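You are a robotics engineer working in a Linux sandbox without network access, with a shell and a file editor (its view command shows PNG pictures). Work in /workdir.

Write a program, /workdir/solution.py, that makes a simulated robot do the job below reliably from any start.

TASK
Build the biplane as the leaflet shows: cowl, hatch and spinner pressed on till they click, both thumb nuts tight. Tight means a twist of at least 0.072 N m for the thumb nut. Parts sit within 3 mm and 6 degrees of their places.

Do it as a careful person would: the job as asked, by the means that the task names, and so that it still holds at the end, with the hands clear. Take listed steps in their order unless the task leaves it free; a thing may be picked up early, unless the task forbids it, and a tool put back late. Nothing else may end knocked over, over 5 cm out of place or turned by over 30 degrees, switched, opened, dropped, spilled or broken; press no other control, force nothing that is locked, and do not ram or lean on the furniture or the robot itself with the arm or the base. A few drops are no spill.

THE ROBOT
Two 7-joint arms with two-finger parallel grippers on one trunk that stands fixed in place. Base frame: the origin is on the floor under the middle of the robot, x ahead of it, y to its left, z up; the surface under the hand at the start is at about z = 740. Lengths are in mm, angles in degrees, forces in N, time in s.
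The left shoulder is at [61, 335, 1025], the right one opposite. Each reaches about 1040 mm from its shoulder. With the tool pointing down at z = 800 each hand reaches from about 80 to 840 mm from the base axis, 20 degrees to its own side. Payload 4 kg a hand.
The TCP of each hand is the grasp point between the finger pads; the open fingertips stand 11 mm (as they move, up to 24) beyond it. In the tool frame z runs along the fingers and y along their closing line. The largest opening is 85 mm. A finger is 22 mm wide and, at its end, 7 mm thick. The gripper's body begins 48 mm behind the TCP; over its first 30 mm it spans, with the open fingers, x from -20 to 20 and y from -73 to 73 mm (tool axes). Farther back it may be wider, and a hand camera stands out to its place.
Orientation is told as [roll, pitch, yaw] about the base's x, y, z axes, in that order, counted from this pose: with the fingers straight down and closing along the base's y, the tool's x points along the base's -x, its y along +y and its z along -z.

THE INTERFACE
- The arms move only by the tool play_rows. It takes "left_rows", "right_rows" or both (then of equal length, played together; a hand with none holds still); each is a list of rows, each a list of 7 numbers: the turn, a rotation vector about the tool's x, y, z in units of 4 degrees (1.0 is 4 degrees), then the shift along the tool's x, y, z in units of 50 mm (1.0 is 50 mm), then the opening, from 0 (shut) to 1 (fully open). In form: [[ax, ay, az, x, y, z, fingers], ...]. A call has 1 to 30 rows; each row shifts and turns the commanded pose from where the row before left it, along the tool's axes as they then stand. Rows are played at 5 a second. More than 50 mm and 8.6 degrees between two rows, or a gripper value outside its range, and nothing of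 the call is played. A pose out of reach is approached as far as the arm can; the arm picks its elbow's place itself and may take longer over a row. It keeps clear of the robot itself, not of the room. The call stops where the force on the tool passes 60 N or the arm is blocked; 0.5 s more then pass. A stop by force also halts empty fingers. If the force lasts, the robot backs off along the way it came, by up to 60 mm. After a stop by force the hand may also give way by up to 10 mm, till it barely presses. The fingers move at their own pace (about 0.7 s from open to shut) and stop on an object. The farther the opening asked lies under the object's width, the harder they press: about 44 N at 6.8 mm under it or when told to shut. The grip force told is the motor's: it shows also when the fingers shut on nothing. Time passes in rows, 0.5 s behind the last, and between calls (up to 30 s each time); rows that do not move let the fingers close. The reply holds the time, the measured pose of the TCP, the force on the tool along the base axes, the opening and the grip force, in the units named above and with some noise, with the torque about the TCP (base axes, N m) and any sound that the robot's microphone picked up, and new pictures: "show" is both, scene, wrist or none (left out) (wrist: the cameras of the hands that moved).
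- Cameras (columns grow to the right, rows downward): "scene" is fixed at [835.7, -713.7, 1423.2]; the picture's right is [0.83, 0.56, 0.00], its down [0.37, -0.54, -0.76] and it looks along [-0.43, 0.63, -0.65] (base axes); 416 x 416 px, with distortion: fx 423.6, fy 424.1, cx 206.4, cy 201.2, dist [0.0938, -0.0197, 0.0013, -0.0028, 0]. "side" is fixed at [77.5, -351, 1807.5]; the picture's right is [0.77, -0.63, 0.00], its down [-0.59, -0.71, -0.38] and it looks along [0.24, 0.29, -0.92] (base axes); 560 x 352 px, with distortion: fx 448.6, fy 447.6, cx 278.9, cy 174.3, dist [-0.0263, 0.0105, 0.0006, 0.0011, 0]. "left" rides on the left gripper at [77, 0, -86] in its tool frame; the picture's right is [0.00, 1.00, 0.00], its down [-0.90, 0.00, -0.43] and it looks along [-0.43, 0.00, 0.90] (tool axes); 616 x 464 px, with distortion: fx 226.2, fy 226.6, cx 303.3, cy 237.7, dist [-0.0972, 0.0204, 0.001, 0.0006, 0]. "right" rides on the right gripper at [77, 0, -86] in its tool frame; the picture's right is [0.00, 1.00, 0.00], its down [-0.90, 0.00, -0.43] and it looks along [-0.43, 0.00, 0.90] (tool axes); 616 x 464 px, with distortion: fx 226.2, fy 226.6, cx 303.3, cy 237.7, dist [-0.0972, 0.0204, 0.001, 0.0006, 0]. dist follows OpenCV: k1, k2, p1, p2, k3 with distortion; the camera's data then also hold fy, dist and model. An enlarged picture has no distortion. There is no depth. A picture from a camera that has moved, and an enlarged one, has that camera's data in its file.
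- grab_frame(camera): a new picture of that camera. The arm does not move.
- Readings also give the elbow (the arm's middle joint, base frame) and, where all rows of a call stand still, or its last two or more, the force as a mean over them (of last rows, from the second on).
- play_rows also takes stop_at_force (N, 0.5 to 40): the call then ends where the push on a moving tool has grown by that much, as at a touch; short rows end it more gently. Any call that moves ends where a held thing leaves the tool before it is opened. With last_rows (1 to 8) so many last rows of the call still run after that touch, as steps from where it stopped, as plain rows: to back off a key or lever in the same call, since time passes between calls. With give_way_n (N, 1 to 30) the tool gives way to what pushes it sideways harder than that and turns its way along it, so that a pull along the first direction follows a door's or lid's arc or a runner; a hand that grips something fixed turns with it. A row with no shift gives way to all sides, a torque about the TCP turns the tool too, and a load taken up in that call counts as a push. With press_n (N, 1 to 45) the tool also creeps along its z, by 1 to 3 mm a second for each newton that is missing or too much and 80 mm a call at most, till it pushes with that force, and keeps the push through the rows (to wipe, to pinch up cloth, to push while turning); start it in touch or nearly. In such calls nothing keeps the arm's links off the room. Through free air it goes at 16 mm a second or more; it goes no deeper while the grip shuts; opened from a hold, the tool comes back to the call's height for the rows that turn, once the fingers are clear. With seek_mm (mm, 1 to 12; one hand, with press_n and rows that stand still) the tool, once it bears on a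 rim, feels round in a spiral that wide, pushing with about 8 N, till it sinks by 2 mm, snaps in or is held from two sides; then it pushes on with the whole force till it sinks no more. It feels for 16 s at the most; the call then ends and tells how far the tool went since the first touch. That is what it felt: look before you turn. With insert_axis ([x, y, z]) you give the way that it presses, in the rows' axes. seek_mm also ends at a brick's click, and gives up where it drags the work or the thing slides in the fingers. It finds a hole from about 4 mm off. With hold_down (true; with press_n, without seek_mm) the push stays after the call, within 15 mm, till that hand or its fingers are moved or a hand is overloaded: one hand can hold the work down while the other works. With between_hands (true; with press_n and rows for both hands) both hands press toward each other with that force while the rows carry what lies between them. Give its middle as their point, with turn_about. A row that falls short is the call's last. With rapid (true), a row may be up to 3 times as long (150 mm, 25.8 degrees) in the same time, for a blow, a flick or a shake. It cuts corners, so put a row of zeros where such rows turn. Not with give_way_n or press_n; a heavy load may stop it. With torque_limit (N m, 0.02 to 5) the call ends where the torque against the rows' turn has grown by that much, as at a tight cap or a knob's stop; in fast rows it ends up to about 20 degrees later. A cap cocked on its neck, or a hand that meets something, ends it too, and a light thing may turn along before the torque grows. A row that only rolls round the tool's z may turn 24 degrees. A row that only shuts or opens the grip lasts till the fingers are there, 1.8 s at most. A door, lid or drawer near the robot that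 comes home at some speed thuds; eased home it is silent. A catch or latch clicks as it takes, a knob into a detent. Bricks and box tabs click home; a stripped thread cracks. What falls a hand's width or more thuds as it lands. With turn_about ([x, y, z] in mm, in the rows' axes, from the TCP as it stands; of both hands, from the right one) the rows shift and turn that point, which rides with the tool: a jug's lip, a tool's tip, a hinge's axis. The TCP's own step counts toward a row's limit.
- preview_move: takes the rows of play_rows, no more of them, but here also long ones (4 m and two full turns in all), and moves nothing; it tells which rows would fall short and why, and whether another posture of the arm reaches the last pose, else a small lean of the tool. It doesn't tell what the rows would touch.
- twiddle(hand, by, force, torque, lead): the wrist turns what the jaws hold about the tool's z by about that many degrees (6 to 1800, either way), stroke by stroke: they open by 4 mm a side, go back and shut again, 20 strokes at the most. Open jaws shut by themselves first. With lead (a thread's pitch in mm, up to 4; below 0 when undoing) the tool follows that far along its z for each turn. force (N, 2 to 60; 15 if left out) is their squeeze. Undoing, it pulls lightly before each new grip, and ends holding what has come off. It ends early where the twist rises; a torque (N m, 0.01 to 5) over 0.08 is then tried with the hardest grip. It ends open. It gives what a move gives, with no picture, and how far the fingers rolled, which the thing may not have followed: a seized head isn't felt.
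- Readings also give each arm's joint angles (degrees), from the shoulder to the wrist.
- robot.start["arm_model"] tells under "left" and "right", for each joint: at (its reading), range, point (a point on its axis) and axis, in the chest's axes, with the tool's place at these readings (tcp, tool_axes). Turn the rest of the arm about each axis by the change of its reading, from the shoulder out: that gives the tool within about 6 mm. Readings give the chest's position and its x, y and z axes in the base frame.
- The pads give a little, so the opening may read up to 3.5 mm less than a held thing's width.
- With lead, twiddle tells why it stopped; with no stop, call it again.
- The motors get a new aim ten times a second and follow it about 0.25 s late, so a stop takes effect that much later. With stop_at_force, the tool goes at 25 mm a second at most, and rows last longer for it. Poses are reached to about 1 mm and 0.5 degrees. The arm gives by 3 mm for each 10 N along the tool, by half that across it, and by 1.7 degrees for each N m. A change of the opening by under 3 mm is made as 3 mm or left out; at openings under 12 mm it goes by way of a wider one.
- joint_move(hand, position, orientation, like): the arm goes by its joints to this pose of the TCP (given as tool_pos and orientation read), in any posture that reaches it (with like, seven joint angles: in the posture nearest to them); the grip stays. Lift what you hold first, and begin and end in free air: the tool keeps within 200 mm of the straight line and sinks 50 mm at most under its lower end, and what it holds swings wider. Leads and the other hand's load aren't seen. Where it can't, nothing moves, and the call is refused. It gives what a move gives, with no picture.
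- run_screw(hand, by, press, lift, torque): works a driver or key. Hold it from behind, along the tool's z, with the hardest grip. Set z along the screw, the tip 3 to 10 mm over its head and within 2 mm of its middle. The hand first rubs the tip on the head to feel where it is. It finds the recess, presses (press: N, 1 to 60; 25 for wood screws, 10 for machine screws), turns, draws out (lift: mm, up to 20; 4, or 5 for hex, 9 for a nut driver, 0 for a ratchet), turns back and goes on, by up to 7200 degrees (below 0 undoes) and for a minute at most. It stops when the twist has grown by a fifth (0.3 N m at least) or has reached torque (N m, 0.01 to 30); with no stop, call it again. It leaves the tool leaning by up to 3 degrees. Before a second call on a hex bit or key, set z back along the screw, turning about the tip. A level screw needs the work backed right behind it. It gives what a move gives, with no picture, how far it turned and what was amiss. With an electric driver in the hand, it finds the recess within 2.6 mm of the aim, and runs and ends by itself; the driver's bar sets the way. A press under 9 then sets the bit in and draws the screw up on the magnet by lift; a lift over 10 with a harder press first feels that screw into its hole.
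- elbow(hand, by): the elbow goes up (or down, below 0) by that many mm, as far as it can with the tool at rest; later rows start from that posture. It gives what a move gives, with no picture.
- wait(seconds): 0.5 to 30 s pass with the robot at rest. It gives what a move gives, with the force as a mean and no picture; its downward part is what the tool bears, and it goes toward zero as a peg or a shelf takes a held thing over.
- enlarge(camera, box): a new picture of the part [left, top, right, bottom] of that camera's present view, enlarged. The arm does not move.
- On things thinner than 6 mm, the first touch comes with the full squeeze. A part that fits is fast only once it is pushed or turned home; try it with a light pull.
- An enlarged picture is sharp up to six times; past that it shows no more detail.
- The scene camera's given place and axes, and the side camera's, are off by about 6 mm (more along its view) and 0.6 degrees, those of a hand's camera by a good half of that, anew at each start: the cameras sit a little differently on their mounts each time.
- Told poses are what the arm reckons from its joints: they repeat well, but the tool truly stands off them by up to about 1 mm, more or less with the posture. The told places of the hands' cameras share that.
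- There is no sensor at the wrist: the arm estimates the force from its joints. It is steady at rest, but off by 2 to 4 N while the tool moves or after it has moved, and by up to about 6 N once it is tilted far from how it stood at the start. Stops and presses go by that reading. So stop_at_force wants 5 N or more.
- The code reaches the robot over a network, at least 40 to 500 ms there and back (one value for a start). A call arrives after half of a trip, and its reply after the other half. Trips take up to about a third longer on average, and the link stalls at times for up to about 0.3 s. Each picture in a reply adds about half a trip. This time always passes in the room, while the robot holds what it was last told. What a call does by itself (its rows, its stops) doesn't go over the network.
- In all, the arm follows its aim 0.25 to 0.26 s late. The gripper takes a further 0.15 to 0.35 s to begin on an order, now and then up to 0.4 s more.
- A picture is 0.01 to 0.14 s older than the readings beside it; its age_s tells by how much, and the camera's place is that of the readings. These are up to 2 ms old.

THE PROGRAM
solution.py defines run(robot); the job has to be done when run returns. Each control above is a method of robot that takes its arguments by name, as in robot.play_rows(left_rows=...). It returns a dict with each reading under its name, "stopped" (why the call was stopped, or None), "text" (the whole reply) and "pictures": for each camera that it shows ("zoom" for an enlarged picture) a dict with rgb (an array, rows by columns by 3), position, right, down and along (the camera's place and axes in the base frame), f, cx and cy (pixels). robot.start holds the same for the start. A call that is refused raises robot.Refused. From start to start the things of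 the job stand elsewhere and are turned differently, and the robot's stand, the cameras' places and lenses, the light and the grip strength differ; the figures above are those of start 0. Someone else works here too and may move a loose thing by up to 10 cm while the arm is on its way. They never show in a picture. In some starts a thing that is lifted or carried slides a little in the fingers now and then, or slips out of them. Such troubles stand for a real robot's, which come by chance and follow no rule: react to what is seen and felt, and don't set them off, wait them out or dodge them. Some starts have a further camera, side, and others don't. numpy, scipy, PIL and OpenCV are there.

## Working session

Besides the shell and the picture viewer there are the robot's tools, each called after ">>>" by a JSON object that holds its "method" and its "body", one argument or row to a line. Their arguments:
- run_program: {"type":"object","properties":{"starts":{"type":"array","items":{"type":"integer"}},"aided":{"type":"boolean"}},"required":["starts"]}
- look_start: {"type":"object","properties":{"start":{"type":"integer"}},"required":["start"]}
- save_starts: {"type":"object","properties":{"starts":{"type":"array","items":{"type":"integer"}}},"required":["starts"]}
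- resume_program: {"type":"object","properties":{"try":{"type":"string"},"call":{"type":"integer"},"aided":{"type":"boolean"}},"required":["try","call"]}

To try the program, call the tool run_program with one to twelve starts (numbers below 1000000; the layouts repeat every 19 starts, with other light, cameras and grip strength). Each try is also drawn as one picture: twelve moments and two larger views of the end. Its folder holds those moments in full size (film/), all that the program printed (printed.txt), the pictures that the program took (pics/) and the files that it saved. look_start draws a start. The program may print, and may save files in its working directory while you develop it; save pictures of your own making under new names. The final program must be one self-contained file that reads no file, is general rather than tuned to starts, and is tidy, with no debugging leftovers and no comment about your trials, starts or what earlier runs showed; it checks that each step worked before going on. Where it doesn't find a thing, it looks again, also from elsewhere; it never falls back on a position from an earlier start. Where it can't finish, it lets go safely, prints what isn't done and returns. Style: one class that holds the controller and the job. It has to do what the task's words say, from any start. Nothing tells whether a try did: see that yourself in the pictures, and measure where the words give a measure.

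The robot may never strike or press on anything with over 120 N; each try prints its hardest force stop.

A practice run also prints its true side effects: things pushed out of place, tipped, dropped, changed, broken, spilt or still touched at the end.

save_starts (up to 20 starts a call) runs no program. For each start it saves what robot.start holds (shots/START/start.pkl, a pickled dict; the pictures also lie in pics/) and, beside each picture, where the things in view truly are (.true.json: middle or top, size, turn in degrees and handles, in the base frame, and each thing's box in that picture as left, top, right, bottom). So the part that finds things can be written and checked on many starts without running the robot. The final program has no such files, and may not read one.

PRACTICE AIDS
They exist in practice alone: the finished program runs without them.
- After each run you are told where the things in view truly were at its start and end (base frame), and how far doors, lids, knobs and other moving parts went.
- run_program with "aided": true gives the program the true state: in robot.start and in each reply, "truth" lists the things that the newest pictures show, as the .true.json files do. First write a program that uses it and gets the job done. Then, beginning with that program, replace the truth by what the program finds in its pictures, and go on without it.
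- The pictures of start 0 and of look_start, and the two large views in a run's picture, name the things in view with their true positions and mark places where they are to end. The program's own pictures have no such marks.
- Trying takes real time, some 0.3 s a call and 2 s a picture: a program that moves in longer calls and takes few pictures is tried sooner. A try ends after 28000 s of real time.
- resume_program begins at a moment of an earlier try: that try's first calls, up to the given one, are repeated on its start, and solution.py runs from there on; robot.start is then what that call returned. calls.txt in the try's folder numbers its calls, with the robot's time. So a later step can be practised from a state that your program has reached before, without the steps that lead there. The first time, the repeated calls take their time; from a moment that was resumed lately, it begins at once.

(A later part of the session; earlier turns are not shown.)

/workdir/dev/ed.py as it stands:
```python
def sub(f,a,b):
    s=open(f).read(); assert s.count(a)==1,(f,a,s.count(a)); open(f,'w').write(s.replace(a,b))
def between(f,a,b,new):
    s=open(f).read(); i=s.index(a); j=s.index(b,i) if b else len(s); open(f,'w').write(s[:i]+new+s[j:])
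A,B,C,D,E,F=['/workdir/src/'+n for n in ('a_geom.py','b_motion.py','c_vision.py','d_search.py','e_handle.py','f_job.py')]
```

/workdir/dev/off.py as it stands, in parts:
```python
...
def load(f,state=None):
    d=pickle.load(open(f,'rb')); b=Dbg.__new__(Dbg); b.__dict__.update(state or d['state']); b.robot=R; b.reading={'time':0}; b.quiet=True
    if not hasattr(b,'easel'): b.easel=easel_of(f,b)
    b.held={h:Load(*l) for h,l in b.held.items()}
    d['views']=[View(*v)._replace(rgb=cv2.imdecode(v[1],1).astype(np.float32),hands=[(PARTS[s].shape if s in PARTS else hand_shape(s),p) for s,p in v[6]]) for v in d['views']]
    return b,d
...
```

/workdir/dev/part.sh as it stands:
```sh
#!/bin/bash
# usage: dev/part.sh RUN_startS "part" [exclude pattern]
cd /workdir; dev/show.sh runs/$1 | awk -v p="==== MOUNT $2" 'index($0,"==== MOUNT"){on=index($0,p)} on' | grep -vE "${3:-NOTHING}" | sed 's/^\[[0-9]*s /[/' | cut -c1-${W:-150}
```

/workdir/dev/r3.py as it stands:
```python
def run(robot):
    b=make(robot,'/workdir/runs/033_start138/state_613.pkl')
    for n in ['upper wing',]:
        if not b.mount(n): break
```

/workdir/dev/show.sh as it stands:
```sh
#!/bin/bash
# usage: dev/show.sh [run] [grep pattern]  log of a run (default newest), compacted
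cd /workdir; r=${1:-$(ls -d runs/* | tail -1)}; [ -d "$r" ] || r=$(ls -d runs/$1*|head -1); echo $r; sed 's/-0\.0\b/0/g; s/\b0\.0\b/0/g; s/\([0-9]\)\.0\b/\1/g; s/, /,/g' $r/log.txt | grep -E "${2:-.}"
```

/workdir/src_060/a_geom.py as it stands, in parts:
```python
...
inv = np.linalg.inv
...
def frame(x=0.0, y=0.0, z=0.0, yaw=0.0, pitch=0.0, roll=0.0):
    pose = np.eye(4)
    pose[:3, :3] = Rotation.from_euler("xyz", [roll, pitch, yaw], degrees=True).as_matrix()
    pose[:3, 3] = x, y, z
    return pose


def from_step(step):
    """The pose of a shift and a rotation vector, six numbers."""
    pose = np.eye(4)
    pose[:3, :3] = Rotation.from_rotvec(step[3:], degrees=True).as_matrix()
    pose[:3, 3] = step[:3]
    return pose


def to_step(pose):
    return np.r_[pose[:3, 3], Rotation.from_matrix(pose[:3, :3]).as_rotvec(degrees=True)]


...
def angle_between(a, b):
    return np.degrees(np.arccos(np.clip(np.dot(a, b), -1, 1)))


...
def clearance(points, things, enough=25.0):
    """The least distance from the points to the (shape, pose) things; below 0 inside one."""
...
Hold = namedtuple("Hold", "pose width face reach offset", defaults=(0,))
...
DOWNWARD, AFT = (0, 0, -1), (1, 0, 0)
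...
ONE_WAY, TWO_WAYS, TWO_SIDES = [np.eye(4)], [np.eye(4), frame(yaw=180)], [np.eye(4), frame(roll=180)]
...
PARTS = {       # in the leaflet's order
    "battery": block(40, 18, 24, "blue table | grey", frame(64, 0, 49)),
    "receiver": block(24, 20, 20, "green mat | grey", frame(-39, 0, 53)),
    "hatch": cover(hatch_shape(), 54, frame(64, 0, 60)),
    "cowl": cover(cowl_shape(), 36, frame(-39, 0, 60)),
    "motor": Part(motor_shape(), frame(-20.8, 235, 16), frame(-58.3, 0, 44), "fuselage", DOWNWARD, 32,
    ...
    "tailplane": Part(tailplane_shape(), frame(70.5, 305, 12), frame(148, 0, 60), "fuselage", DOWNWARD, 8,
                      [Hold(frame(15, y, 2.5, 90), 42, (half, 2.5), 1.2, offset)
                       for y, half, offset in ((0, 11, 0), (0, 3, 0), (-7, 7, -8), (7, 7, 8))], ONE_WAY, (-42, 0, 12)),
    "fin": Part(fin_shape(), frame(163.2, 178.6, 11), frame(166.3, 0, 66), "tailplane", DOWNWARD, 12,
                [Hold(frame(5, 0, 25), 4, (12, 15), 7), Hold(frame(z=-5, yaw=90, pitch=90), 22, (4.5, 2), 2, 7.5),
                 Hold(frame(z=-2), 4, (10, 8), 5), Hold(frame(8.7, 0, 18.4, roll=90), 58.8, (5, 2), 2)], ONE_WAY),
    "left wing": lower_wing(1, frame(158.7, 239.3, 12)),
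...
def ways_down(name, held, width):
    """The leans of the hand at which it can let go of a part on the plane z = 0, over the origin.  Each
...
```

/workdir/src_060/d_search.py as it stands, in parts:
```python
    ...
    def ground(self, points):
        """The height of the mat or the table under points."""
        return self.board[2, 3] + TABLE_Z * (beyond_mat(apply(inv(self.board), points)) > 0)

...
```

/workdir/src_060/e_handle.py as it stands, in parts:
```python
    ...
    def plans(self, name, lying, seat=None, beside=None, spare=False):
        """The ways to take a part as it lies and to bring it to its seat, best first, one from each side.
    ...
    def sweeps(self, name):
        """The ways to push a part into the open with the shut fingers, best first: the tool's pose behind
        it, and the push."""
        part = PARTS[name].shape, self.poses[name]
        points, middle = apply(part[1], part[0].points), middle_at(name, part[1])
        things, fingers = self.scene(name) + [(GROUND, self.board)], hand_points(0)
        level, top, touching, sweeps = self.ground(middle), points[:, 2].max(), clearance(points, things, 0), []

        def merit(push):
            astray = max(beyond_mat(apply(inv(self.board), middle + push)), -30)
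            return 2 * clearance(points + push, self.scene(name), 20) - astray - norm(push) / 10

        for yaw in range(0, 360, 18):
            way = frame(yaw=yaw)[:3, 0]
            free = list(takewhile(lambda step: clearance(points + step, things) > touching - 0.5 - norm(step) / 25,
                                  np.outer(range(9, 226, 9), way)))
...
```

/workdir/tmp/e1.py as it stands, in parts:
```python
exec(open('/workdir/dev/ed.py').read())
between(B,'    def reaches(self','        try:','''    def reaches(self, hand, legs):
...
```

View /tmp/m.jpg

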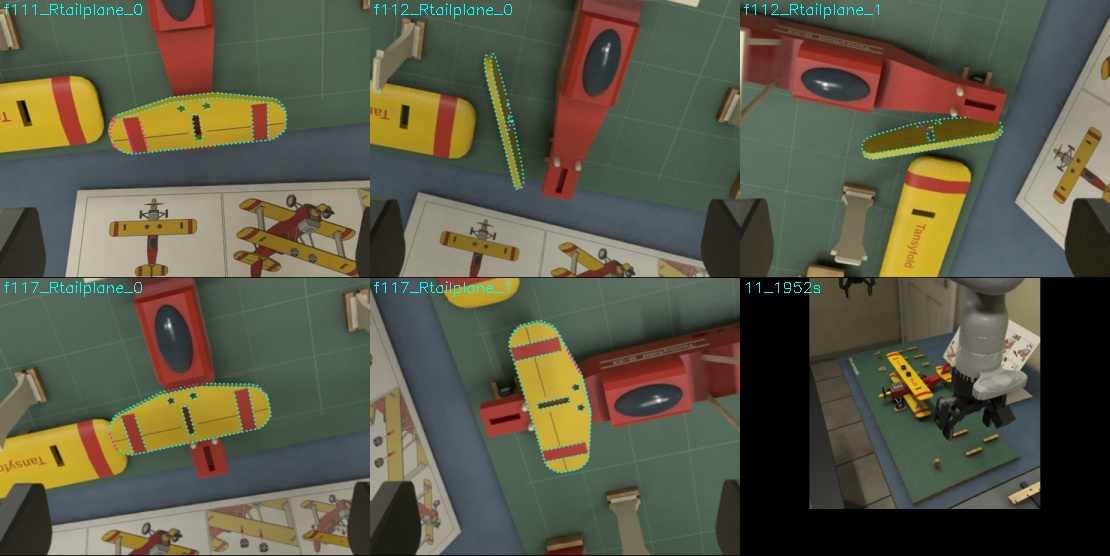

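```bash
cd /workdir && cat > /tmp/e.py <<'E'
exec(open('/workdir/dev/ed.py').read())
sub(A,'''                      [Hold(frame(15, y, 2.5, 90), 42, (half, 2.5), 1.2, offset)
                       for y, half, offset in ((0, 11, 0), (0, 3, 0), (-7, 7, -8), (7, 7, 8))], ONE_WAY, (-42, 0, 12)),
''','''                      [Hold(frame(15, y, 2.5, 90), 42, (half, 2.5), 1.2, offset)
                       for y, half, offset in ((0, 11, 0), (0, 3, 0), (-7, 7, -8), (7, 7, 8))]
                      + [Hold(frame(16, y, 2.5, 90), 40.2, (8, 2.5), 2.5) for y in (-32, 32)]
                      + [Hold(frame(15, 0, 2.5, roll=90), 5, (18, 18), 0)], ONE_WAY, (-42, 0, 12)),
''')
sub(E,'''        level, top, touching, sweeps = self.ground(middle), points[:, 2].max(), clearance(points, things, 0), []
''','''        level, top = max(self.ground(middle), points[:, 2].min() - 3), points[:, 2].max()
        touching, sweeps = clearance(points, things, 0), []
''')
E
python3 /tmp/e.py; cat > dev/t47.py <<'E'
exec(open('/workdir/dev/off.py').read())
name='tailplane'
for f,p in (('263/f111',[142.4,1.4,70.4,0.6,16.7,0.1]),('263/f112',[142.8,-47.7,6.8,86,-56.4,86.2]),('271/f117',[111.2,-5.9,61.7,0,-0.4,0.2])):
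    b,d=load('/workdir/runs/061_start%s_Rtailplane.pkl'%f); b.tried=[]
    b.poses[name]=pose=b.board@from_step(np.array(p))
    for seat in (b.plane@PARTS[name].seat,None):
        t=time.process_time(); ps=list(b.plans(name,pose,seat)); print(f,seat is not None,len(ps),'%.1fs'%(time.process_time()-t))
        for plan in ps[:3]: print('   ',to_step(plan.grip.tool).round(0),plan.grip.width,plan.gap,'lean %.0f'%angle_between((plan.pose @ plan.grip.tool)[:3, 2], DOWNWARD),round(min(c for c,_ in ways_down(name,inv(plan.grip.tool),plan.grip.width))))
t=time.process_time(); print(len(b.sweeps(name)),time.process_time()-t)
E
python3 dev/t47.py;  W=150 dev/part.sh 061_start272 "spinner" | grep -v "fit[0-9]* " | sed -n '12,60p'; ls runs/061_start272/f*spinner*_0.jpg | head -3
```

```text
263/f111 True 17 2.0s
    [  16.  -32.   23. -127.  127.    0.] 40.2 16 lean 17 0
    [  16.  -27.   22.  119. -119.   16.] 40.2 16 lean 22 8
    [  16.  -37.   22. -119.  119.   16.] 40.2 16 lean 23 8
263/f111 False 17 1.0s
    [  16.  -32.   23. -127.  127.    0.] 40.2 16 lean 17 0
    [ 16. -32.  23. 127. 127.  -0.] 40.2 16 lean 17 0
    [  16.  -27.   22.  119. -119.   16.] 40.2 16 lean 22 8
263/f112 True 0 0.0s
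263/f112 False 10 4.4s
    [ 43.  -0.   2.  69. -69. -69.] 5 16 lean 0 145
    [ 43.   0.   2. -69. -69.  69.] 5 16 lean 0 145
    [ 41.   7.   2.  76. -58. -58.] 5 10 lean 15 147
271/f117 True 16 2.0s
    [  16.  -32.   23. -127.  127.    0.] 40.2 16 lean 0 0
    [  16.  -37.   22. -119.  119.   16.] 40.2 16 lean 15 8
    [  16.  -27.   22.  119. -119.   16.] 40.2 16 lean 15 8
271/f117 False 16 1.8s
    [  16.  -32.   23. -127.  127.    0.] 40.2 16 lean 0 0
    [ 16. -32.  23. 127. 127.  -0.] 40.2 16 lean 0 0
    [  16.  -37.   22. -119.  119.   16.] 40.2 16 lean 15 8
39 20.026763569000003
[c408] push stopped left [7.6,-0.6,-1.1] dF [1,0,0] w 15.6
[c415] feed clearance -0.12
[c422] push stopped left [10.5,0.1,0] dF [0,0,1] w 15.6
[c423] wiggle 1.6 [0.4,-0.3,0] [0,1,0]
[c425] push stopped left [9.8,0.1,0.3] dF [0,0,1] w 15.6
[c432] feed clearance 0.47
[c439] push stopped left [9,-0.4,0.5] dF [-1,0,0] w 15.6
[c440] wiggle 1.6 [0.3,-0.9,-0.4] [1,1,1]
[c442] push stopped left [7.9,0.1,-0.2] dF [-1,0,0] w 15.6
[c443] wiggle 1.6 [0.8,0,-0.7] [0,0,0]
[c444] push free left [2.9,-0.4,0.4] dF [-3,0,0] w 15.6
[c455] press False 1.2/1 1.3/3 1.3/3 1.4/4 2/5 2.5/5 2.5/5 2.9/7 3.3/7 4.8/4 9.1/-0
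[c456] RELEASE spinner rel seat [8.9,0.6,-0.4,-0.4,-1.3,-0.5]
[c457] fingers right 22 -> 22.8 0.1
[c457] !! PATH right -0.13 0 hand of 6
[c466] watch True [-164,147,147] [0,-22.1,-64.8]
[c472] watch True [-93,-167,148] [0.1,-22,89.8]
[c474] PUSH HOME spinner [0.53,2.46,0.74]
[c478] PLAN spinner left grip [-12,0,-6,0,0,0] gap 16 from [-95.6,-0.9,46.5,-0.4,-1.4,1] lean 1 to [-95.1,-2.8,44,0,0,0.2] 0.9s
[c482] !! TROUBLE spinner RuntimeError('the spinner is not where it was')
[c483] fingers left 38 -> 38 0
[c496] PLANE [-0.5,-1,0,0,0,0.9] True
[c504] rec181 spinner 0.29 [-96.9,-0.2,44,0,0,0.1] awk 0 0.1s
[c511] cand186 spinner [[-127,66]]
[c523] rec187 spinner 0.94 [-135.8,61.8,8.4,-29.9,177.3,0.1] awk 0 0.7s
[c525] PLAN spinner left grip [-11,0,6,-178,0,23] gap 6 from [-135.8,61.8,8.4,-30,177.5,0] lean 15 to [-95.8,-2.4,44,180,1.3,0] 1.0s
[c531] fingers left 0 -> 16 38.9
[c533] carry spinner [75,70,36] 0.5s
[c536] watch True [-50,-151,149] [-0.2,-21.9,115.9]
[c540] feed clearance 0.09
[c547] push stopped left [5.4,0.1,0] dF [-2,0,-1] w 16
   c563 play_rows {'heard': 'snap'}
[c563] press True -1.3/2 -1.2/3 -1/4 -1/4 -1.1/6 -0.9/7 -0.8/7 -0.5/9 -0.5/10 -0.4/11 -0.1/11 0/13 0.1/13 0.2/15 0.3/16 1.1/17
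[c564] RELEASE spinner rel seat [1,0.2,0.5,179.8,0,2]
[c565] fingers left 22 -> 21.6 0
[c569] ==== DONE spinner True rel seat [0,0.8,0.2,-0.3,-0.9,0.2]
[c569] CHECKPOINT before tailplane call 569 real 809 cpu 91
runs/061_start272/f123_spinner_0.jpg
runs/061_start272/f127_spinner_0.jpg
runs/061_start272/f128_spinner_0.jpg
```

```bash
cd /workdir && awk 'length>120' src/*.py | head; diff -r src_060 src; ls; cat dev/r4.py; cat mk.sh
```

```text
diff -r src_060/a_geom.py src/a_geom.py
493c493,495
<                        for y, half, offset in ((0, 11, 0), (0, 3, 0), (-7, 7, -8), (7, 7, 8))], ONE_WAY, (-42, 0, 12)),
---
>                        for y, half, offset in ((0, 11, 0), (0, 3, 0), (-7, 7, -8), (7, 7, 8))]
>                       + [Hold(frame(16, y, 2.5, 90), 40.2, (8, 2.5), 2.5) for y in (-32, 32)]
>                       + [Hold(frame(15, 0, 2.5, roll=90), 5, (18, 18), 0)], ONE_WAY, (-42, 0, 12)),
diff -r src_060/e_handle.py src/e_handle.py
228c228,229
<         level, top, touching, sweeps = self.ground(middle), points[:, 2].max(), clearance(points, things, 0), []
---
>         level, top = max(self.ground(middle), points[:, 2].min() - 3), points[:, 2].max()
>         touching, sweeps = clearance(points, things, 0), []
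__pycache__
dev
mk.sh
pics
runs
shots
solution.py
src
src_033
src_040
src_041
src_042
src_045
src_051
src_054
src_056
src_057
src_060
start0
tmp
def run(robot):
    b=make(robot,'/workdir/runs/056_start257/state_460.pkl'); b.aim={h:b.tool(h) for h in HANDS}; b.tried=[]
    b.mount('tailplane') and b.mount('fin')
#!/bin/bash
cd /workdir; if [ -z "$1" ]; then cat src/*.py > solution.py; else cat src/*.py dev/debug.py $1 > solution.py; fi; python3 -m py_compile solution.py
```

```bash
cd /workdir && cat src/f_job.py
```

```text
    # ------------------------------------------------------------------------------------ the job

    def find_plane(self):
        """Looks where the plane stands after a mishap: in its chocks, or else about where it was."""
        views = list(islice(self.look_round(apply(self.plane, (50, 0, 70)), 240), 2))
        guesses = [(self.board, (3, 3, 0.4, 0.3, 0.3, 1))]
        guesses += [(self.plane @ frame(yaw=yaw), (6, 6, 2, 3, 1, 4)) for yaw in (0, -10, 10, -20, 20)]
        best = Fit(self.plane)
        for guess, spread in guesses if views else ():
            self.move_plane(guess)
            fit = self.fit(views, "fuselage", guess, spread)
            fit = self.fit(views, "fuselage", fit.pose, np.divide(spread, 2))
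            if fit.score > max(GOOD_FIT, best.score + 0.03):
                best = fit
            if best.score > 0.9:
                break
        self.move_plane(best.pose)

    def put_plane_back(self):
        """Lifts the plane by its fuselage and stands it in its chocks again."""
        for hand, yaw in product(self.nearer_hands(self.plane[:3, 3]), (180, 0)):
            grip = frame(64, 0, 44, yaw) @ DOWN @ frame(z=-fingertip(38))
            self.park(self.other(hand))
            self.opening[hand] = 60
            if self.travel(hand, self.plane @ grip @ frame(z=-45), [self.plane @ grip, self.board @ grip]):
                self.require(self.move(hand, self.plane @ grip, 4, stop_at_force=8), "the fingers met the plane")
                self.set_fingers(hand, 0)
                for goal in (raised(self.aim[hand], 16), raised(self.board @ grip, 14), self.board @ grip):
                    self.move(hand, goal, 1.5)
                self.move_plane(self.board)
                self.set_fingers(hand, 60)
                self.withdraw(hand)
                return

    def recover(self):
        self.clear_hands()
        self.find_plane()
        for _ in range(2):
            if not self.in_chocks(self.plane):
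                self.put_plane_back()
                self.find_plane()

    def seen_at_seat(self, hand, name, watched):
        """Looks for a part that has been let go at its seat or on the way in, and takes note of its pose there."""
        self.rest(hand)
        short = self.misplacement(name, self.poses[name])[0]
        views, seat = self.sight(hand, name, self.poses[name], watched)
        guesses = [seat] + [shifted(seat, -self.way_in(name) * short)] * int(short > 3)
        for spread in ((1.5, 1.5, 1.5, 2, 2, 2), (4, 4, 4, 6, 6, 6)):
            fit = max((self.fit(views, name, guess, spread, frame(*middle_at(name, guess))) for guess in guesses),
                      key=lambda each: each.score)
            if fit.score >= GOOD_FIT:
                self.poses[name] = fit.pose
                return True
        return False

    def seen_from_side(self, name, hands=HANDS):
        for hand in hands:
            self.park(self.other(hand))
            if self.watch(hand, name, self.poses[name]) and self.seen_at_seat(hand, name, False):
                return True
        return False

    def misplacement(self, name, pose):
        """How far a part with this pose lies short of its seat, how far off it otherwise, and how much turned."""
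        stood, offset = self.carrier(name)
        shift = middle_at(name, inv(stood @ offset) @ pose) - middle_of(name)
        short = max(0, -shift @ PARTS[name].way)
        return short, norm(shift + np.multiply(PARTS[name].way, short)), turn_between(name, stood @ offset, pose)

    def is_on(self, name, pose):
        short, off, turn = self.misplacement(name, pose)
        return np.hypot(short, off) < 3 and turn < 5

    def is_caught(self, name, pose):
        """Whether a part has entered its seat, but has yet to be pushed, clicked or screwed home."""
        part, (short, off, turn) = PARTS[name], self.misplacement(name, pose)
        loose = not self.fast and (part.click or is_nut(name) or short > part.short)
        return loose and (short < part.short + 1 or has_entered(name, short)) and off < 3 and turn < 9

    def spread_of_wings(self, hand):
        """How much farther apart than in the leaflet the two wings are at the strut on this side."""
        names, side = (hand + " wing", "upper wing"), HANDS[hand]
        self.park(self.other(hand))
        self.require(self.watch(hand, names[0], self.poses[names[0]]), f"the {hand} strut is out of sight")
        self.rest(hand)
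        view, heights = self.look(hand, apply(self.plane, box(-24, 34, 0, 165 * side, 25, 120))), []
        for name in names:
            seat = self.plane @ PARTS[name].seat
            fit = self.fit([view], name, self.poses[name], (1.5, 1.5, 0.7, 2, 0.5, 0.7))
            self.require(fit.score >= GOOD_FIT, f"the {name} is not to be made out")
            self.poses[name] = fit.pose
            heights.append(((fit.pose @ inv(seat) - np.eye(4)) @ self.plane @ (0, 108 * side, 70, 1))[2])
        return heights[1] - heights[0]

    def settle_struts(self):
        """Makes sure that both struts' tabs are in the upper wing's slots; tight nuts are slackened for that."""
        for hand in HANDS:
            for goes_left in (3, 2, 1, 0):
                if self.spread_of_wings(hand) < 4.2:
                    break
                self.require(goes_left, f"the {hand} strut is not in its slot in the upper wing")
                for nut in list(filter(is_nut, self.mounted)):
                    turner = self.grip_at_seat(nut)
                    self.mounted.remove(nut)
                    self.turn_nut(turner, -1)
                    self.withdraw(turner)
                self.straighten(hand)

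    def check_seat(self, name, hand=None, watched=False):
        """Finds how a part sits on the plane.  What has clicked or got tight is there, even unseen."""
        if not (hand and self.seen_at_seat(hand, name, watched) or self.seen_from_side(name) or self.fast):
            self.lose(name)
            raise RuntimeError(f"the {name} is not to be seen on the plane")
        if name == "upper wing":
            self.settle_struts()

    def let_go(self, hand, watched=False):
        """Leaves a part on the plane, a nut once it is tight, and looks how it sits."""
        name = self.held[hand].name
        (self.turn_nut if is_nut(name) else self.release)(hand)
        self.withdraw(hand)
        self.check_seat(name, hand, watched and not is_nut(name))

    def take_up(self, name):
        """Gets a part into a hand so that it can be mounted, and gives that hand and its plan.  If it lies
        badly for that, it may only be laid better; then there are none."""
        lying = self.poses[name]
        choice = self.choose(name, self.plans(name, lying, self.plane @ PARTS[name].seat))
        if choice:
            self.pick(choice[0], name, *choice[1:])
            return choice[:2]
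        stubborn = is_flat(name) or len(self.tried) > 4
        taken = self.turn_over(name) if stubborn and awkwardness(name, lying[2, :3]) > 45 else None
        if not (taken or self.shift(name) or self.nudge(name)):
            self.lose(name)
            raise RuntimeError(f"no hand can get at the {name}")
        return taken

    def clear_nuts(self):
        """Takes a nut from where the wings would cover it; False if there is none to take."""
        return any(self.shift(nut) for nut in list(filter(is_nut, self.poses))
                   if clearance([self.poses[nut][:3, 3] + (0, 0, 116)], self.finished_plane(), 65) < 65)

    def grip_at_seat(self, name):
        """Grips a part that is on the plane, and gives the hand that has it."""
        choice = self.choose(name, self.plans(name, self.poses[name], self.plane @ PARTS[name].seat))
        self.require(choice, f"no hand can get at the {name}")
        self.grasp(choice[0], name, *choice[1:])
        return choice[0]

    def push_home(self, name):
        """Pushes or screws a part that is caught in its seat the rest of the way."""
        short = self.misplacement(name, self.poses[name])[0]
        hand = self.grip_at_seat(name)
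        if not is_nut(name):
            self.drive_home(hand, shifted(self.aim[hand], self.way_in(name) * short))
        self.let_go(hand)

    def attempt(self, name):
        """One go at a part, from wherever an earlier one has left it."""
        if "wing" in name and self.clear_nuts():
            return
        if not self.is_caught(name, self.poses[name]):
            if self.fast or self.is_on(name, self.poses[name]):
                self.check_seat(name)
            elif taken := self.take_up(name):
                self.let_go(taken[0], self.insert(*taken))
            else:
                return
        if self.is_caught(name, self.poses[name]):
            self.push_home(name)
        short = self.misplacement(name, self.poses[name])[0]
        self.require(self.fast or self.is_on(name, self.poses[name]), f"the {name} does not sit in its place")
        self.require(self.fast or not PARTS[name].click or short < 1, f"the {name} has not clicked on")
        if name == "propeller":     # the spinner will push it the rest of the way
            self.poses[name] = shifted(self.poses[name], self.way_in(name) * short)
        self.mounted.append(name)

    def clear_hands(self):
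        """Lets go of what a hand still holds, and takes both hands away from the work."""
        for hand in sorted(HANDS, key=lambda each: each in self.held):
            load = self.held.get(hand)
            if load and any(test(load.name, self.tool(hand) @ load.pose) for test in (self.is_on, self.is_caught)):
                self.release(hand)
                self.withdraw(hand)
            elif load:
                self.lay_down(hand)
            elif self.tool(hand)[2, 3] < self.passing_height(hand, self.tool(hand)):
                self.set_fingers(hand, max(self.opening[hand], self.width(hand) + 6))
                self.withdraw(hand)
            self.park(hand)

    def mount(self, name):
        self.clicked = self.fast = troubled = False
        self.tried = []
        for _ in range(20):
            try:
                if troubled:
                    self.recover()
                troubled = False
                if not (self.search(name) or self.search(name)):
                    print(f"The {name} is not to be found.")
                    return False
                self.attempt(name)
            except Exception as trouble:       # whatever it is, the hands are cleared and the plane is looked at
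                print(f"{name}: {trouble}")
                troubled = True
            if name in self.mounted:
                return True
        return False

    def prepare(self):
        """Finds the board and how the cameras sit on the hands."""
        self.require(self.find_board(), "the board is not to be found")
        self.require(all(self.calibrate(hand) for hand in HANDS), "the fuselage is not to be made out")

    def persist(self, step):
        """Tries a step up to three times; False if it never worked."""
        for _ in range(3):
            try:
                step()
                return True
            except Exception as trouble:
                print(f"{step.__name__}: {trouble}")
        return False

    def inspect(self):
        """Looks whether the struts have stayed in while the nuts were turned."""
        self.clear_hands()
        self.settle_struts()

    def build(self):
        sound = False
        if self.persist(self.prepare):
            for _ in range(3):
                if not all(name in self.mounted or self.mount(name) for name in PARTS):
                    break
                sound = self.persist(self.inspect)
                if len(self.mounted) == len(PARTS):
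                    break
            self.persist(self.clear_hands)
        left = [name for name in PARTS if name not in self.mounted] or ([] if sound else ["the struts' check"])
        print("Not done: " + ", ".join(left) if left else "The biplane is built.")


def run(robot):
    BiplaneBuilder(robot).build()
```

```bash
cd /workdir && cat dev/res.sh; cat dev/debug.py | head -120; ls runs/061_start271 | tr '\n' ' ' | head -c 2500
```

```text
#!/bin/bash
# usage: dev/res.sh RUN CALL part...   builds a solution that resumes there
cd /workdir; r=$1; c=$2; shift; shift; l=""; for p in "$@"; do l="$l'$p',"; done
cat > dev/r3.py <<EOT
def run(robot):
    b=make(robot,'/workdir/runs/$r/state_$c.pkl')
    for n in [$l]:
        if not b.mount(n): break
EOT
./mk.sh dev/r3.py


import pickle, time, os, traceback
def light(things): return [(next((k for k in PARTS if PARTS[k].shape is s),None) or round(2*s.bodies[0][:,1].min()),p) for s,p in things]
class Dbg(BiplaneBuilder):
    ntrouble=0; maxtrouble=10; nfit=0; save=True; quiet=False; tr=None
    def log(self,*a):
        with open('log.txt','a') as f: print(f"[{self.reading['time']:.0f}s c{self.robot.n}]",*[np.round(x,2).tolist() if isinstance(x,np.ndarray) else round(float(x),2) if isinstance(x,float) else x for x in a],file=f)
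    def rel(self,pose):
        return to_step(inv(self.board)@pose).round(1)
    def play(self,hand,rows,goal,**o):
        if not o and not self.nopath and self.board is not None and len(rows)>2 and any(abs(v)>1e-6 for v in rows[0][:6]): self.check_path(hand,rows)
        ok=super().play(hand,rows,goal,**o)
        if not ok and not o: self.log('!! NOT ARRIVED',hand,to_step(inv(goal)@self.tool(hand)),self.reading['stopped'])
        return ok
    def check_path(self,hand,rows):
        t=self.aim[hand]; o=self.other(hand); worst=(9,); pts=hand_points(round(max(self.opening[hand],self.width(hand))))
        busy=[(hand_shape(round(self.width(o)),None),self.tool(o))]
        for i,r in enumerate(rows):
            t=t@from_step(np.r_[np.array(r[3:6])*50,np.array(r[:3])*4])
            if t[2,3]<self.board[2,3]+230: worst=min(worst,(clearance(apply(t,pts),self.scene(),3),i,'hand'))
            worst=min(worst,(clearance(apply(t,pts[::5]),busy,15)-10,i,'other hand'))
            if hand in self.held and 2<i<len(rows)-3 and t[2,3]<self.board[2,3]+230: worst=min(worst,(clearance(apply(t@self.held[hand][1],PARTS[self.held[hand][0]].shape.points),self.scene(),3),i,'load'))
        if worst[0]<0.0: self.log('!! PATH',hand,*worst,'of',len(rows))
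    def fit(self,views,what,guess,spread,pivot=None):
        r=super().fit(views,what,guess,spread,pivot); pv=guess if pivot is None else pivot
        if self.quiet: return r
        Dbg.nfit+=1
        self.log(f'fit{Dbg.nfit}',what,f'{r.score:.2f} doubt {r.doubt:.2f}','d',to_step(inv(pv)@r.pose@inv(guess)@pv).round(1))
        if self.save: self.draw(views,what,r.pose,f'f{Dbg.nfit:03d}_{what.replace(" ","")}',dict(guess=guess,spread=spread,pivot=pivot))
        return r
    def overlay(self,v,what,pose):
        im=np.ascontiguousarray((255*(np.clip(v.rgb,0,255)/255)**.8).astype(np.uint8)[:,:,::-1])
        if pose is None: return im
        P,D=self.edge_points(v,shape_of(what),pose,self.in_the_way(v,what),7)
        if len(P):
            off,h=self.nearest_edges(self.edge_profiles(v,P,D,pose,pose,2)[0])
            for (a,b),o,m in zip(self.project(v,apply(pose,P)),off,h): cv2.circle(im,(int(a*16),int(b*16)),16,(255,255,0) if abs(o)<1.2 and m>7 else (255,0,255),-1,cv2.LINE_AA,4)
        return im
    def draw(self,views,what,pose,name,extra={}):
        for k,v in enumerate(views): cv2.imwrite(f'{name}_{k}.jpg',self.overlay(v,what,pose))
        pickle.dump(dict(views=[tuple(v._replace(rgb=cv2.imencode('.jpg',np.clip(v.rgb+.5,0,255).astype(np.uint8),[cv2.IMWRITE_JPEG_QUALITY,98,cv2.IMWRITE_JPEG_SAMPLING_FACTOR,cv2.IMWRITE_JPEG_SAMPLING_FACTOR_444])[1],hands=light(v.hands))) for v in views],what=what,pose=pose,state=self.state(),**extra),open(name+'.pkl','wb'))
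    KEEP='easel aim opening told_mount mount_error board plane poses held mounted clicked lost fast'.split()
    def state(self):
        d={k:getattr(self,k) for k in self.KEEP if hasattr(self,k)}; d['held']={h:tuple(l) for h,l in self.held.items()}; return d
    def checkpoint(self,tag):
        pickle.dump(dict(self.state(),arm_model=self.robot.start['arm_model']),open(f'state_{self.robot.n}.pkl','wb')); self.log('CHECKPOINT',tag,'call',self.robot.n,f'real {time.time()-self.t0:.0f} cpu {time.process_time():.0f}')
    t0=time.time()
    def calibrate(self,hand):
        r=super().calibrate(hand); self.log('mount',hand,r,to_step(self.mount_error[hand]),'board',to_step(self.board)); return r
    def candidates(self,view,name):
        r=super().candidates(view,name)
        if not self.quiet:
            Dbg.nfit+=1; self.log(f'cand{Dbg.nfit}',name,[apply(inv(self.board),s)[:2].round().tolist() for s in r])
            if view is not getattr(self,'lastview',None): self.draw([view],name,None,f'f{Dbg.nfit:03d}_search')
            self.lastview=view
        return r
    def recognise(self,sights,name,spot):
        q=self.quiet; self.quiet=True; t=time.process_time(); views=[s[0] for s in sights]
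        try: r=super().recognise(sights,name,spot)
        finally: self.quiet=q
        if not q:
            Dbg.nfit+=1; self.log(f'rec{Dbg.nfit}',name,f'{r.score:.2f}',*([] if r.pose is None else [self.rel(r.pose),'awk',round(awkwardness(name,r.pose[2,:3]))]),f'{time.process_time()-t:.1f}s')
            self.draw(views,name,r.pose,f'f{Dbg.nfit:03d}_R{name.replace(" ","")}',dict(spot=spot))
        return r
    def nudge(self,name):
        self.log('NUDGE',name); self.nopath=True; r=super().nudge(name); self.nopath=False; self.log('nudged',r); return r
    def straighten(self,name):
        self.log('STRAIGHTEN',name); return super().straighten(name)
    def spread_of_wings(self,hand):
        r=super().spread_of_wings(hand); self.log('SPREAD',hand,r); return r
    def push_home(self,name):
        self.log('PUSH HOME',name,np.array(self.misplacement(name,self.poses[name]))); return super().push_home(name)
    def park(self,hand,unwind=False):
        if unwind or self.wound_up(hand): self.log('UNWIND',hand,unwind,self.reading[hand+'_joint angles'])
        return super().park(hand,unwind)
    def hand_over(self,giver):
        self.log('HAND OVER',giver); plan=super().hand_over(giver); self.log('handed over',to_step(plan.grip.tool@frame(z=fingertip(plan.grip.width))@inv(DOWN)).round()); return plan
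    def travel(self,hand,goal,then=()):
        t=time.process_time(); legs=self.route(hand,goal,then)
        if legs and hand in self.held:
            n,p,_=self.held[hand]; self.log('carry',n,[round(self.corners(n,g@p)[:,2].min()-self.board[2,3]) for g,_ in legs],f'{time.process_time()-t:.1f}s')
        return legs is not None and self.follow(hand,legs)
    def way_out(self,hand):
        r=super().way_out(hand)
        if r.any(): self.log('way out',r.round())
        return r
    def lay_down(self,hand):
        n=self.held[hand].name; self.log('LAY DOWN',n); self.laying=True
        try: super().lay_down(hand)
        finally: self.laying=False
    laying=False
    def choose(self,name,plans,*a):
        t=time.process_time(); r=super().choose(name,plans,*a)
        if r: self.log('PLAN',name,r[0],'grip',to_step(r[1].grip.tool@frame(z=fingertip(r[1].grip.width))@inv(DOWN)).round(),'gap',r[1].gap,'from',self.rel(r[1].pose),'lean',round(angle_between((r[1].pose@r[1].grip.tool)[:3,2],DOWNWARD)),'to',None if r[1].target is None else self.rel(r[1].target),f'{time.process_time()-t:.1f}s')
        else: self.log('NO PLAN',name,f'{time.process_time()-t:.1f}s')
        return r
    def push(self,hand,goal):
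        f0=self.force(hand); r=super().push(hand,goal); self.log('push','free' if r else 'stopped','left',(goal[:3,3]-self.tool(hand)[:3,3]).round(1),'dF',(self.force(hand)-f0).round(),'w',self.width(hand)); return r
    def wiggle(self,hand,way,r):
        t=self.tool(hand); f=self.force(hand); self.nopath=True; super().wiggle(hand,way,r); self.nopath=False; self.log('wiggle',r,(self.tool(hand)-t)[:3,3].round(1),(self.force(hand)-f).round())
    nopath=False
    def watch(self,hand,*a):
        r=super().watch(hand,*a); self.log('watch',r,self.rel(self.aim[hand])[:3].round(),self.reading[hand+'_orientation']); return r
    def press(self,hand,goal,way,limit):
        self.trace=[]; self.tr=(hand,goal,way,self.force(hand)); super().press(hand,goal,way,limit); self.log('press',self.clicked,' '.join(self.trace)); self.tr=None
    def move(self,*a,**k):
        r=super().move(*a,**k)
        if self.tr: h,g,w,f=self.tr; self.trace.append(f"{(self.tool(h)-g)[:3,3]@w:.1f}/{(f-self.force(h))@w:.0f}")
        return r
    def set_fingers(self,hand,w):
        super().set_fingers(hand,w); self.log('fingers',hand,float(w),'->',self.width(hand),self.reading[hand+'_gripper_force'])
    def feed(self,hand,goal):
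        self.log('feed clearance',clearance(apply(goal,hand_points(round(self.held[hand].width))),self.scene(),9)); return super().feed(hand,goal)
    def find_plane(self):
        super().find_plane(); self.log('PLANE',self.rel(self.plane),self.in_chocks(self.plane))
    def release(self,hand,*a):
        n,p,_=self.held[hand]; self.log('RELEASE',n,*(('at',self.rel(self.tool(hand)@p),'awk',round(awkwardness(n,(self.tool(hand)@p)[2,:3]))) if self.laying else ('rel seat',to_step(inv(self.plane@PARTS[n].seat)@self.tool(hand)@p).round(1)))); return super().release(hand,*a)
    def attempt(self,name):
        try: return super().attempt(name)
calls.txt f001_fuselage.pkl f001_fuselage_0.jpg f002_fuselage.pkl f002_fuselage_0.jpg f003_fuselage.pkl f003_fuselage_0.jpg f004_fuselage.pkl f004_fuselage_0.jpg f005_fuselage.pkl f005_fuselage_0.jpg f006_fuselage.pkl f006_fuselage_0.jpg f007_fuselage.pkl f007_fuselage_0.jpg f008_fuselage.pkl f008_fuselage_0.jpg f009_fuselage.pkl f009_fuselage_0.jpg f010_fuselage.pkl f010_fuselage_0.jpg f011_fuselage.pkl f011_fuselage_0.jpg f012_fuselage.pkl f012_fuselage_0.jpg f013_fuselage.pkl f013_fuselage_0.jpg f014_fuselage.pkl f014_fuselage_0.jpg f015_easel.pkl f015_easel_0.jpg f016_easel.pkl f016_easel_0.jpg f017_easel.pkl f017_easel_0.jpg f018_easel.pkl f018_easel_0.jpg f019_search.pkl f019_search_0.jpg f020_Rbattery.pkl f020_Rbattery_0.jpg f020_Rbattery_1.jpg f022_Rreceiver.pkl f022_Rreceiver_0.jpg f022_Rreceiver_1.jpg f024_Rhatch.pkl f024_Rhatch_0.jpg f024_Rhatch_1.jpg f026_Rcowl.pkl f026_Rcowl_0.jpg f026_Rcowl_1.jpg f028_Rleftnut.pkl f028_Rleftnut_0.jpg f028_Rleftnut_1.jpg f030_Rrightnut.pkl f030_Rrightnut_0.jpg f030_Rrightnut_1.jpg f031_battery.pkl f031_battery_0.jpg f032_fuselage.pkl f032_fuselage_0.jpg f033_fuselage.pkl f033_fuselage_0.jpg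 f034_fuselage.pkl f034_fuselage_0.jpg f035_battery.pkl f035_battery_0.jpg f035_battery_1.jpg f036_fuselage.pkl f036_fuselage_0.jpg f037_fuselage.pkl f037_fuselage_0.jpg f038_fuselage.pkl f038_fuselage_0.jpg f039_battery.pkl f039_battery_0.jpg f039_battery_1.jpg f040_receiver.pkl f040_receiver_0.jpg f041_fuselage.pkl f041_fuselage_0.jpg f042_fuselage.pkl f042_fuselage_0.jpg f043_fuselage.pkl f043_fuselage_0.jpg f044_receiver.pkl f044_receiver_0.jpg f044_receiver_1.jpg f045_receiver.pkl f045_receiver_0.jpg f045_receiver_1.jpg f046_receiver.pkl f046_receiver_0.jpg f046_receiver_1.jpg f047_receiver.pkl f047_receiver_0.jpg f047_receiver_1.jpg f048_receiver.pkl f048_receiver_0.jpg f048_receiver_1.jpg f049_receiver.pkl f049_receiver_0.jpg f049_receiver_1.jpg f050_receiver.pkl f050_receiver_0.jpg f050_receiver_1.jpg f051_receiver.pkl f051_receiver_0.jpg f051_receiver_1.jpg f052_receiver.pkl f052_receiver_0.jpg f052_receiver_1.jpg f053_receiver.pkl f053_receiver_0.jpg f053_receiver_1.jpg f054_receiver.pkl f054_receiver_0.jpg f054_receiver_1.jpg f055_fuselage.pkl f055_fuselage_0.jpg f056_fuselage.pkl f056_fuselage_0.jpg f057_fuselage.pkl f057_fuselage_0.jpg f058_receiver.pkl f058_receiver_0.jpg f058_receiver_1.jpg f059_hatch.pkl f059_hatch_0.jpg f060_fuselage.pkl f060_fuselage_0.jpg f061_fuselage.pkl f061_fuselage_0.jpg f062_fuselage
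```

```bash
cd /workdir && sed -n 395,560p src/a_geom.py
```

```text
TABLE_Z = -12
MAT_HEIGHT = 740.0 - TABLE_Z
# A little under the mat and the table, which the fingertips may brush.
GROUND = shape(bodies=[box(-151, 207, -410, 410, -40, -1.5), box(-900, 900, -900, 900, -60, TABLE_Z - 1.5)])
EASEL = shape([line([(0, -210, 5), (0, 210, 5), (148.5, 210, 262), (148.5, -210, 262)], True)],
              bodies=[prism([(0, 0), (0, 5), (148.5, 262), (300, 0)], 1, -210, 210)])


def beyond_mat(points):
    """How far points in the board's frame lie outside the mat; below 0 on it."""
    return np.maximum(np.abs(points[..., 0] - 27) - 178, np.abs(points[..., 1]) - 410)


# A pair of opposite faces for the pads.  pose: their middle, with y along the closing line; width: how
# far apart they are; face: half their size in x and z; reach: how far past it the fingertips may go;
# offset: where in x the pads had best have their middle.
Hold = namedtuple("Hold", "pose width face reach offset", defaults=(0,))
# tool: the tool's pose in the part's frame; cost: what speaks against this grip; spare: whether it is on
# another hold than the best.
Grip = namedtuple("Grip", "tool width cost spare", defaults=(0, False))


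def grips_on(hold):
    """The grips on a hold from every side, with the fingers slid along it and drawn back."""
    spots = np.array(list(product(np.linspace(-1, 1, 15), (0,), np.linspace(-1, 1, 15))))
    spots *= hold.face[0], 0, hold.face[1]
    for flip, lean, slide, back in product((0, 180), range(0, 360, 15), (0, -5, 5, -10, 10), range(0, 16, 2)):
        tips = frame(hold.offset, yaw=flip, pitch=lean) @ frame(slide, 0, back - hold.reach)
        x, _, z = apply(inv(tips), spots).T
        under = (np.abs(x) <= 11) & (z >= 0) & (z <= 37)
        if under.mean() >= min(0.45, 10 / hold.face[0] / hold.face[1]) and z[under].max() >= 3.5:
            yield Grip(hold.pose @ tips @ DOWN @ frame(z=-fingertip(hold.width)), hold.width, 1.2 * abs(slide) + back)


# stand: where the kit presents the part (None: it lies loose); seat: its place on the plane; onto: the
# thing that takes it; way, depth: the direction in which it goes in, and how far; holds: the first is
# the best to mount it by; alike: the turns after which it is the same; aside: the step from before its
# seat to where it does not hide that; short: how far short of its seat a light push may leave it;
# beyond: how far past its seat that push aims (below 0 where the plane tips before a touch is felt);
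# click: the most force to click it on, in N; lean: how far the hand may lean to put it on.
Part = namedtuple("Part", "shape stand seat onto way depth holds alike aside short beyond click lean",
                  defaults=((0, 0, 0), 2.2, 4, 0, 62))
DOWNWARD, AFT = (0, 0, -1), (1, 0, 0)
PITCH, THREAD = 0.8, 4.6    # of the studs, and how far a nut is screwed down them
ONE_WAY, TWO_WAYS, TWO_SIDES = [np.eye(4)], [np.eye(4), frame(yaw=180)], [np.eye(4), frame(roll=180)]


def block(length, width, height, tints, seat):
    holds = [Hold(frame(z=height / 2), width, (length / 2, height / 2), height / 2 - 3),
             Hold(frame(z=height / 2, yaw=90), length, (width / 2, height / 2), height / 2 - 3),
             Hold(frame(z=height / 2, roll=90), height, (length / 2, width / 2), width / 2 - 3)]
    return Part(block_shape(length, width, height, tints), None, seat, "fuselage", DOWNWARD, 63 - seat[2, 3],
                holds, TWO_WAYS)


def cover(body, length, seat):
    holds = [Hold(frame(z=5.5), 38, (length / 2, 5), 3), Hold(frame(z=8, yaw=90), length, (17, 8), 5)]
    return Part(body, None, seat, "fuselage", DOWNWARD, 14, holds, TWO_WAYS, short=2.9, click=24, lean=32)


def chord_holds(middle, yaw, apart):
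    """The holds across a wing: at its middle, and so far to either side that two hands have room."""
    return [Hold(frame(*middle, yaw) @ frame(aside), 58, (20, 2), 6.2) for aside in (0, -apart, apart)]


def lower_wing(side, stand):
    return Part(lower_wing_shape(side), stand, frame(0, 19 * side, 25.7), "fuselage", (0, -side, 0), 16.5,
                chord_holds((5, 68 * side, 2), -90 * side, 32), ONE_WAY, (-45, 10 * side, 45), short=1.8, beyond=9)


def strut(side):
    return Part(strut_shape(), frame(97, 135 * side, 8), frame(0, 108 * side, 33),
                "left wing" if side > 0 else "right wing", DOWNWARD, 7,
                [Hold(frame(z=55), 4, (9, 20), 13), Hold(frame(z=34, yaw=90), 18, (2, 17), 6)], TWO_WAYS,
                (40, 0, 15), beyond=-1)


def thumb_nut(side):
    return Part(nut_shape(), None, frame(0, 24 * side, 120), "upper wing", DOWNWARD, 8.5,
                [Hold(frame(z=8), 17.5, (1, 5), 4)], [frame(yaw=yaw) for yaw in range(0, 360, 30)], (30, 0, 0),
                short=THREAD + 0.8, beyond=0, lean=7)


PARTS = {       # in the leaflet's order
    "battery": block(40, 18, 24, "blue table | grey", frame(64, 0, 49)),
    "receiver": block(24, 20, 20, "green mat | grey", frame(-39, 0, 53)),
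    "hatch": cover(hatch_shape(), 54, frame(64, 0, 60)),
    "cowl": cover(cowl_shape(), 36, frame(-39, 0, 60)),
    "motor": Part(motor_shape(), frame(-20.8, 235, 16), frame(-58.3, 0, 44), "fuselage", DOWNWARD, 32,
                  [Hold(frame(-16.5, roll=roll), 22, (7.5, 1), 6, -4.5) for roll in (0, 90)], TWO_SIDES, (32, 0, 20),
                  lean=32),
    "propeller": Part(propeller_shape(), frame(-14.8, 335, 30), frame(-87.3, 0, 44), "motor", AFT, 13,
                      [Hold(frame(-4), 80, (1, 2), 7)], TWO_SIDES, short=3),
    "spinner": Part(spinner_shape(), frame(-52.2, -340, 30, pitch=-3.5), frame(-95.3, 0, 44), "motor", AFT, 5,
                    [Hold(frame(-3.75), 16, (3.75, 1), 6, -8.75)], [frame(roll=roll) for roll in range(0, 360, 30)],
                    short=3, click=19, lean=32),
    "tailplane": Part(tailplane_shape(), frame(70.5, 305, 12), frame(148, 0, 60), "fuselage", DOWNWARD, 8,
                      [Hold(frame(15, y, 2.5, 90), 42, (half, 2.5), 1.2, offset)
                       for y, half, offset in ((0, 11, 0), (0, 3, 0), (-7, 7, -8), (7, 7, 8))]
                      + [Hold(frame(16, y, 2.5, 90), 40.2, (8, 2.5), 2.5) for y in (-32, 32)]
                      + [Hold(frame(15, 0, 2.5, roll=90), 5, (18, 18), 0)], ONE_WAY, (-42, 0, 12)),
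    "fin": Part(fin_shape(), frame(163.2, 178.6, 11), frame(166.3, 0, 66), "tailplane", DOWNWARD, 12,
                [Hold(frame(5, 0, 25), 4, (12, 15), 7), Hold(frame(z=-5, yaw=90, pitch=90), 22, (4.5, 2), 2, 7.5),
                 Hold(frame(z=-2), 4, (10, 8), 5), Hold(frame(8.7, 0, 18.4, roll=90), 58.8, (5, 2), 2)], ONE_WAY),
    "left wing": lower_wing(1, frame(158.7, 239.3, 12)),
    "right wing": lower_wing(-1, frame(79, -239.2, 12)),
    "left strut": strut(1),
    "right strut": strut(-1),
    "upper wing": Part(upper_wing_shape(), frame(159, -240, 12), frame(0, 0, 112), "fuselage", DOWNWARD, 16.5,
                       chord_holds((5, 0, 2), 90, 45), ONE_WAY, (-62, 35, 0)),
    "left nut": thumb_nut(1),
    "right nut": thumb_nut(-1),
}


def is_nut(name):
    return name.endswith("nut")


def is_flat(name):
    return name.endswith(("wing", "tailplane", "fin", "strut"))


def has_entered(name, short):
    """Whether a part that is so far short of its seat is well inside it.  Sideways the plane has more play."""
    return short < PARTS[name].depth - (5 if PARTS[name].way == DOWNWARD else 8)


def shape_of(what):
    return PARTS[what].shape if what in PARTS else {"fuselage": FUSELAGE, "easel": EASEL}[what]


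def middle_of(name):
    corners = PARTS[name].shape.corners
    return (corners.min(axis=0) + corners.max(axis=0)) / 2


def middle_at(name, pose):
    return apply(pose, middle_of(name))


def size_of(name):
    return 2 * norm(PARTS[name].shape.corners - middle_of(name), axis=1).max()


def turn_between(name, a, b):
    """The least angle between two poses of a part."""
    cosine = max(np.trace((a @ turn)[:3, :3].T @ b[:3, :3]) - 1 for turn in PARTS[name].alike) / 2
    return np.degrees(np.arccos(np.clip(cosine, -1, 1)))


@lru_cache
def grips_of(name):
    """All grips on a part in which the fingers are clear of the rest of it."""
    part, grips = PARTS[name], []
    for rank, hold in enumerate(part.holds):
        fingers = hand_points(round(hold.width) + 3)
        fingers = fingers[fingers[:, 2] > fingertip(hold.width) - 37]
        grips += [grip._replace(cost=grip.cost + 25 * (rank > 0), spare=rank > 0) for grip in grips_on(hold)
                  if clearance(apply(grip.tool, fingers), [(part.shape, np.eye(4))], 1) > 0.5]
    return grips


def awkwardness(name, up):
    """How far a part with this vertical in its frame lies from the right way up, in degrees; more if it lies
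    on a face of its best hold."""
```

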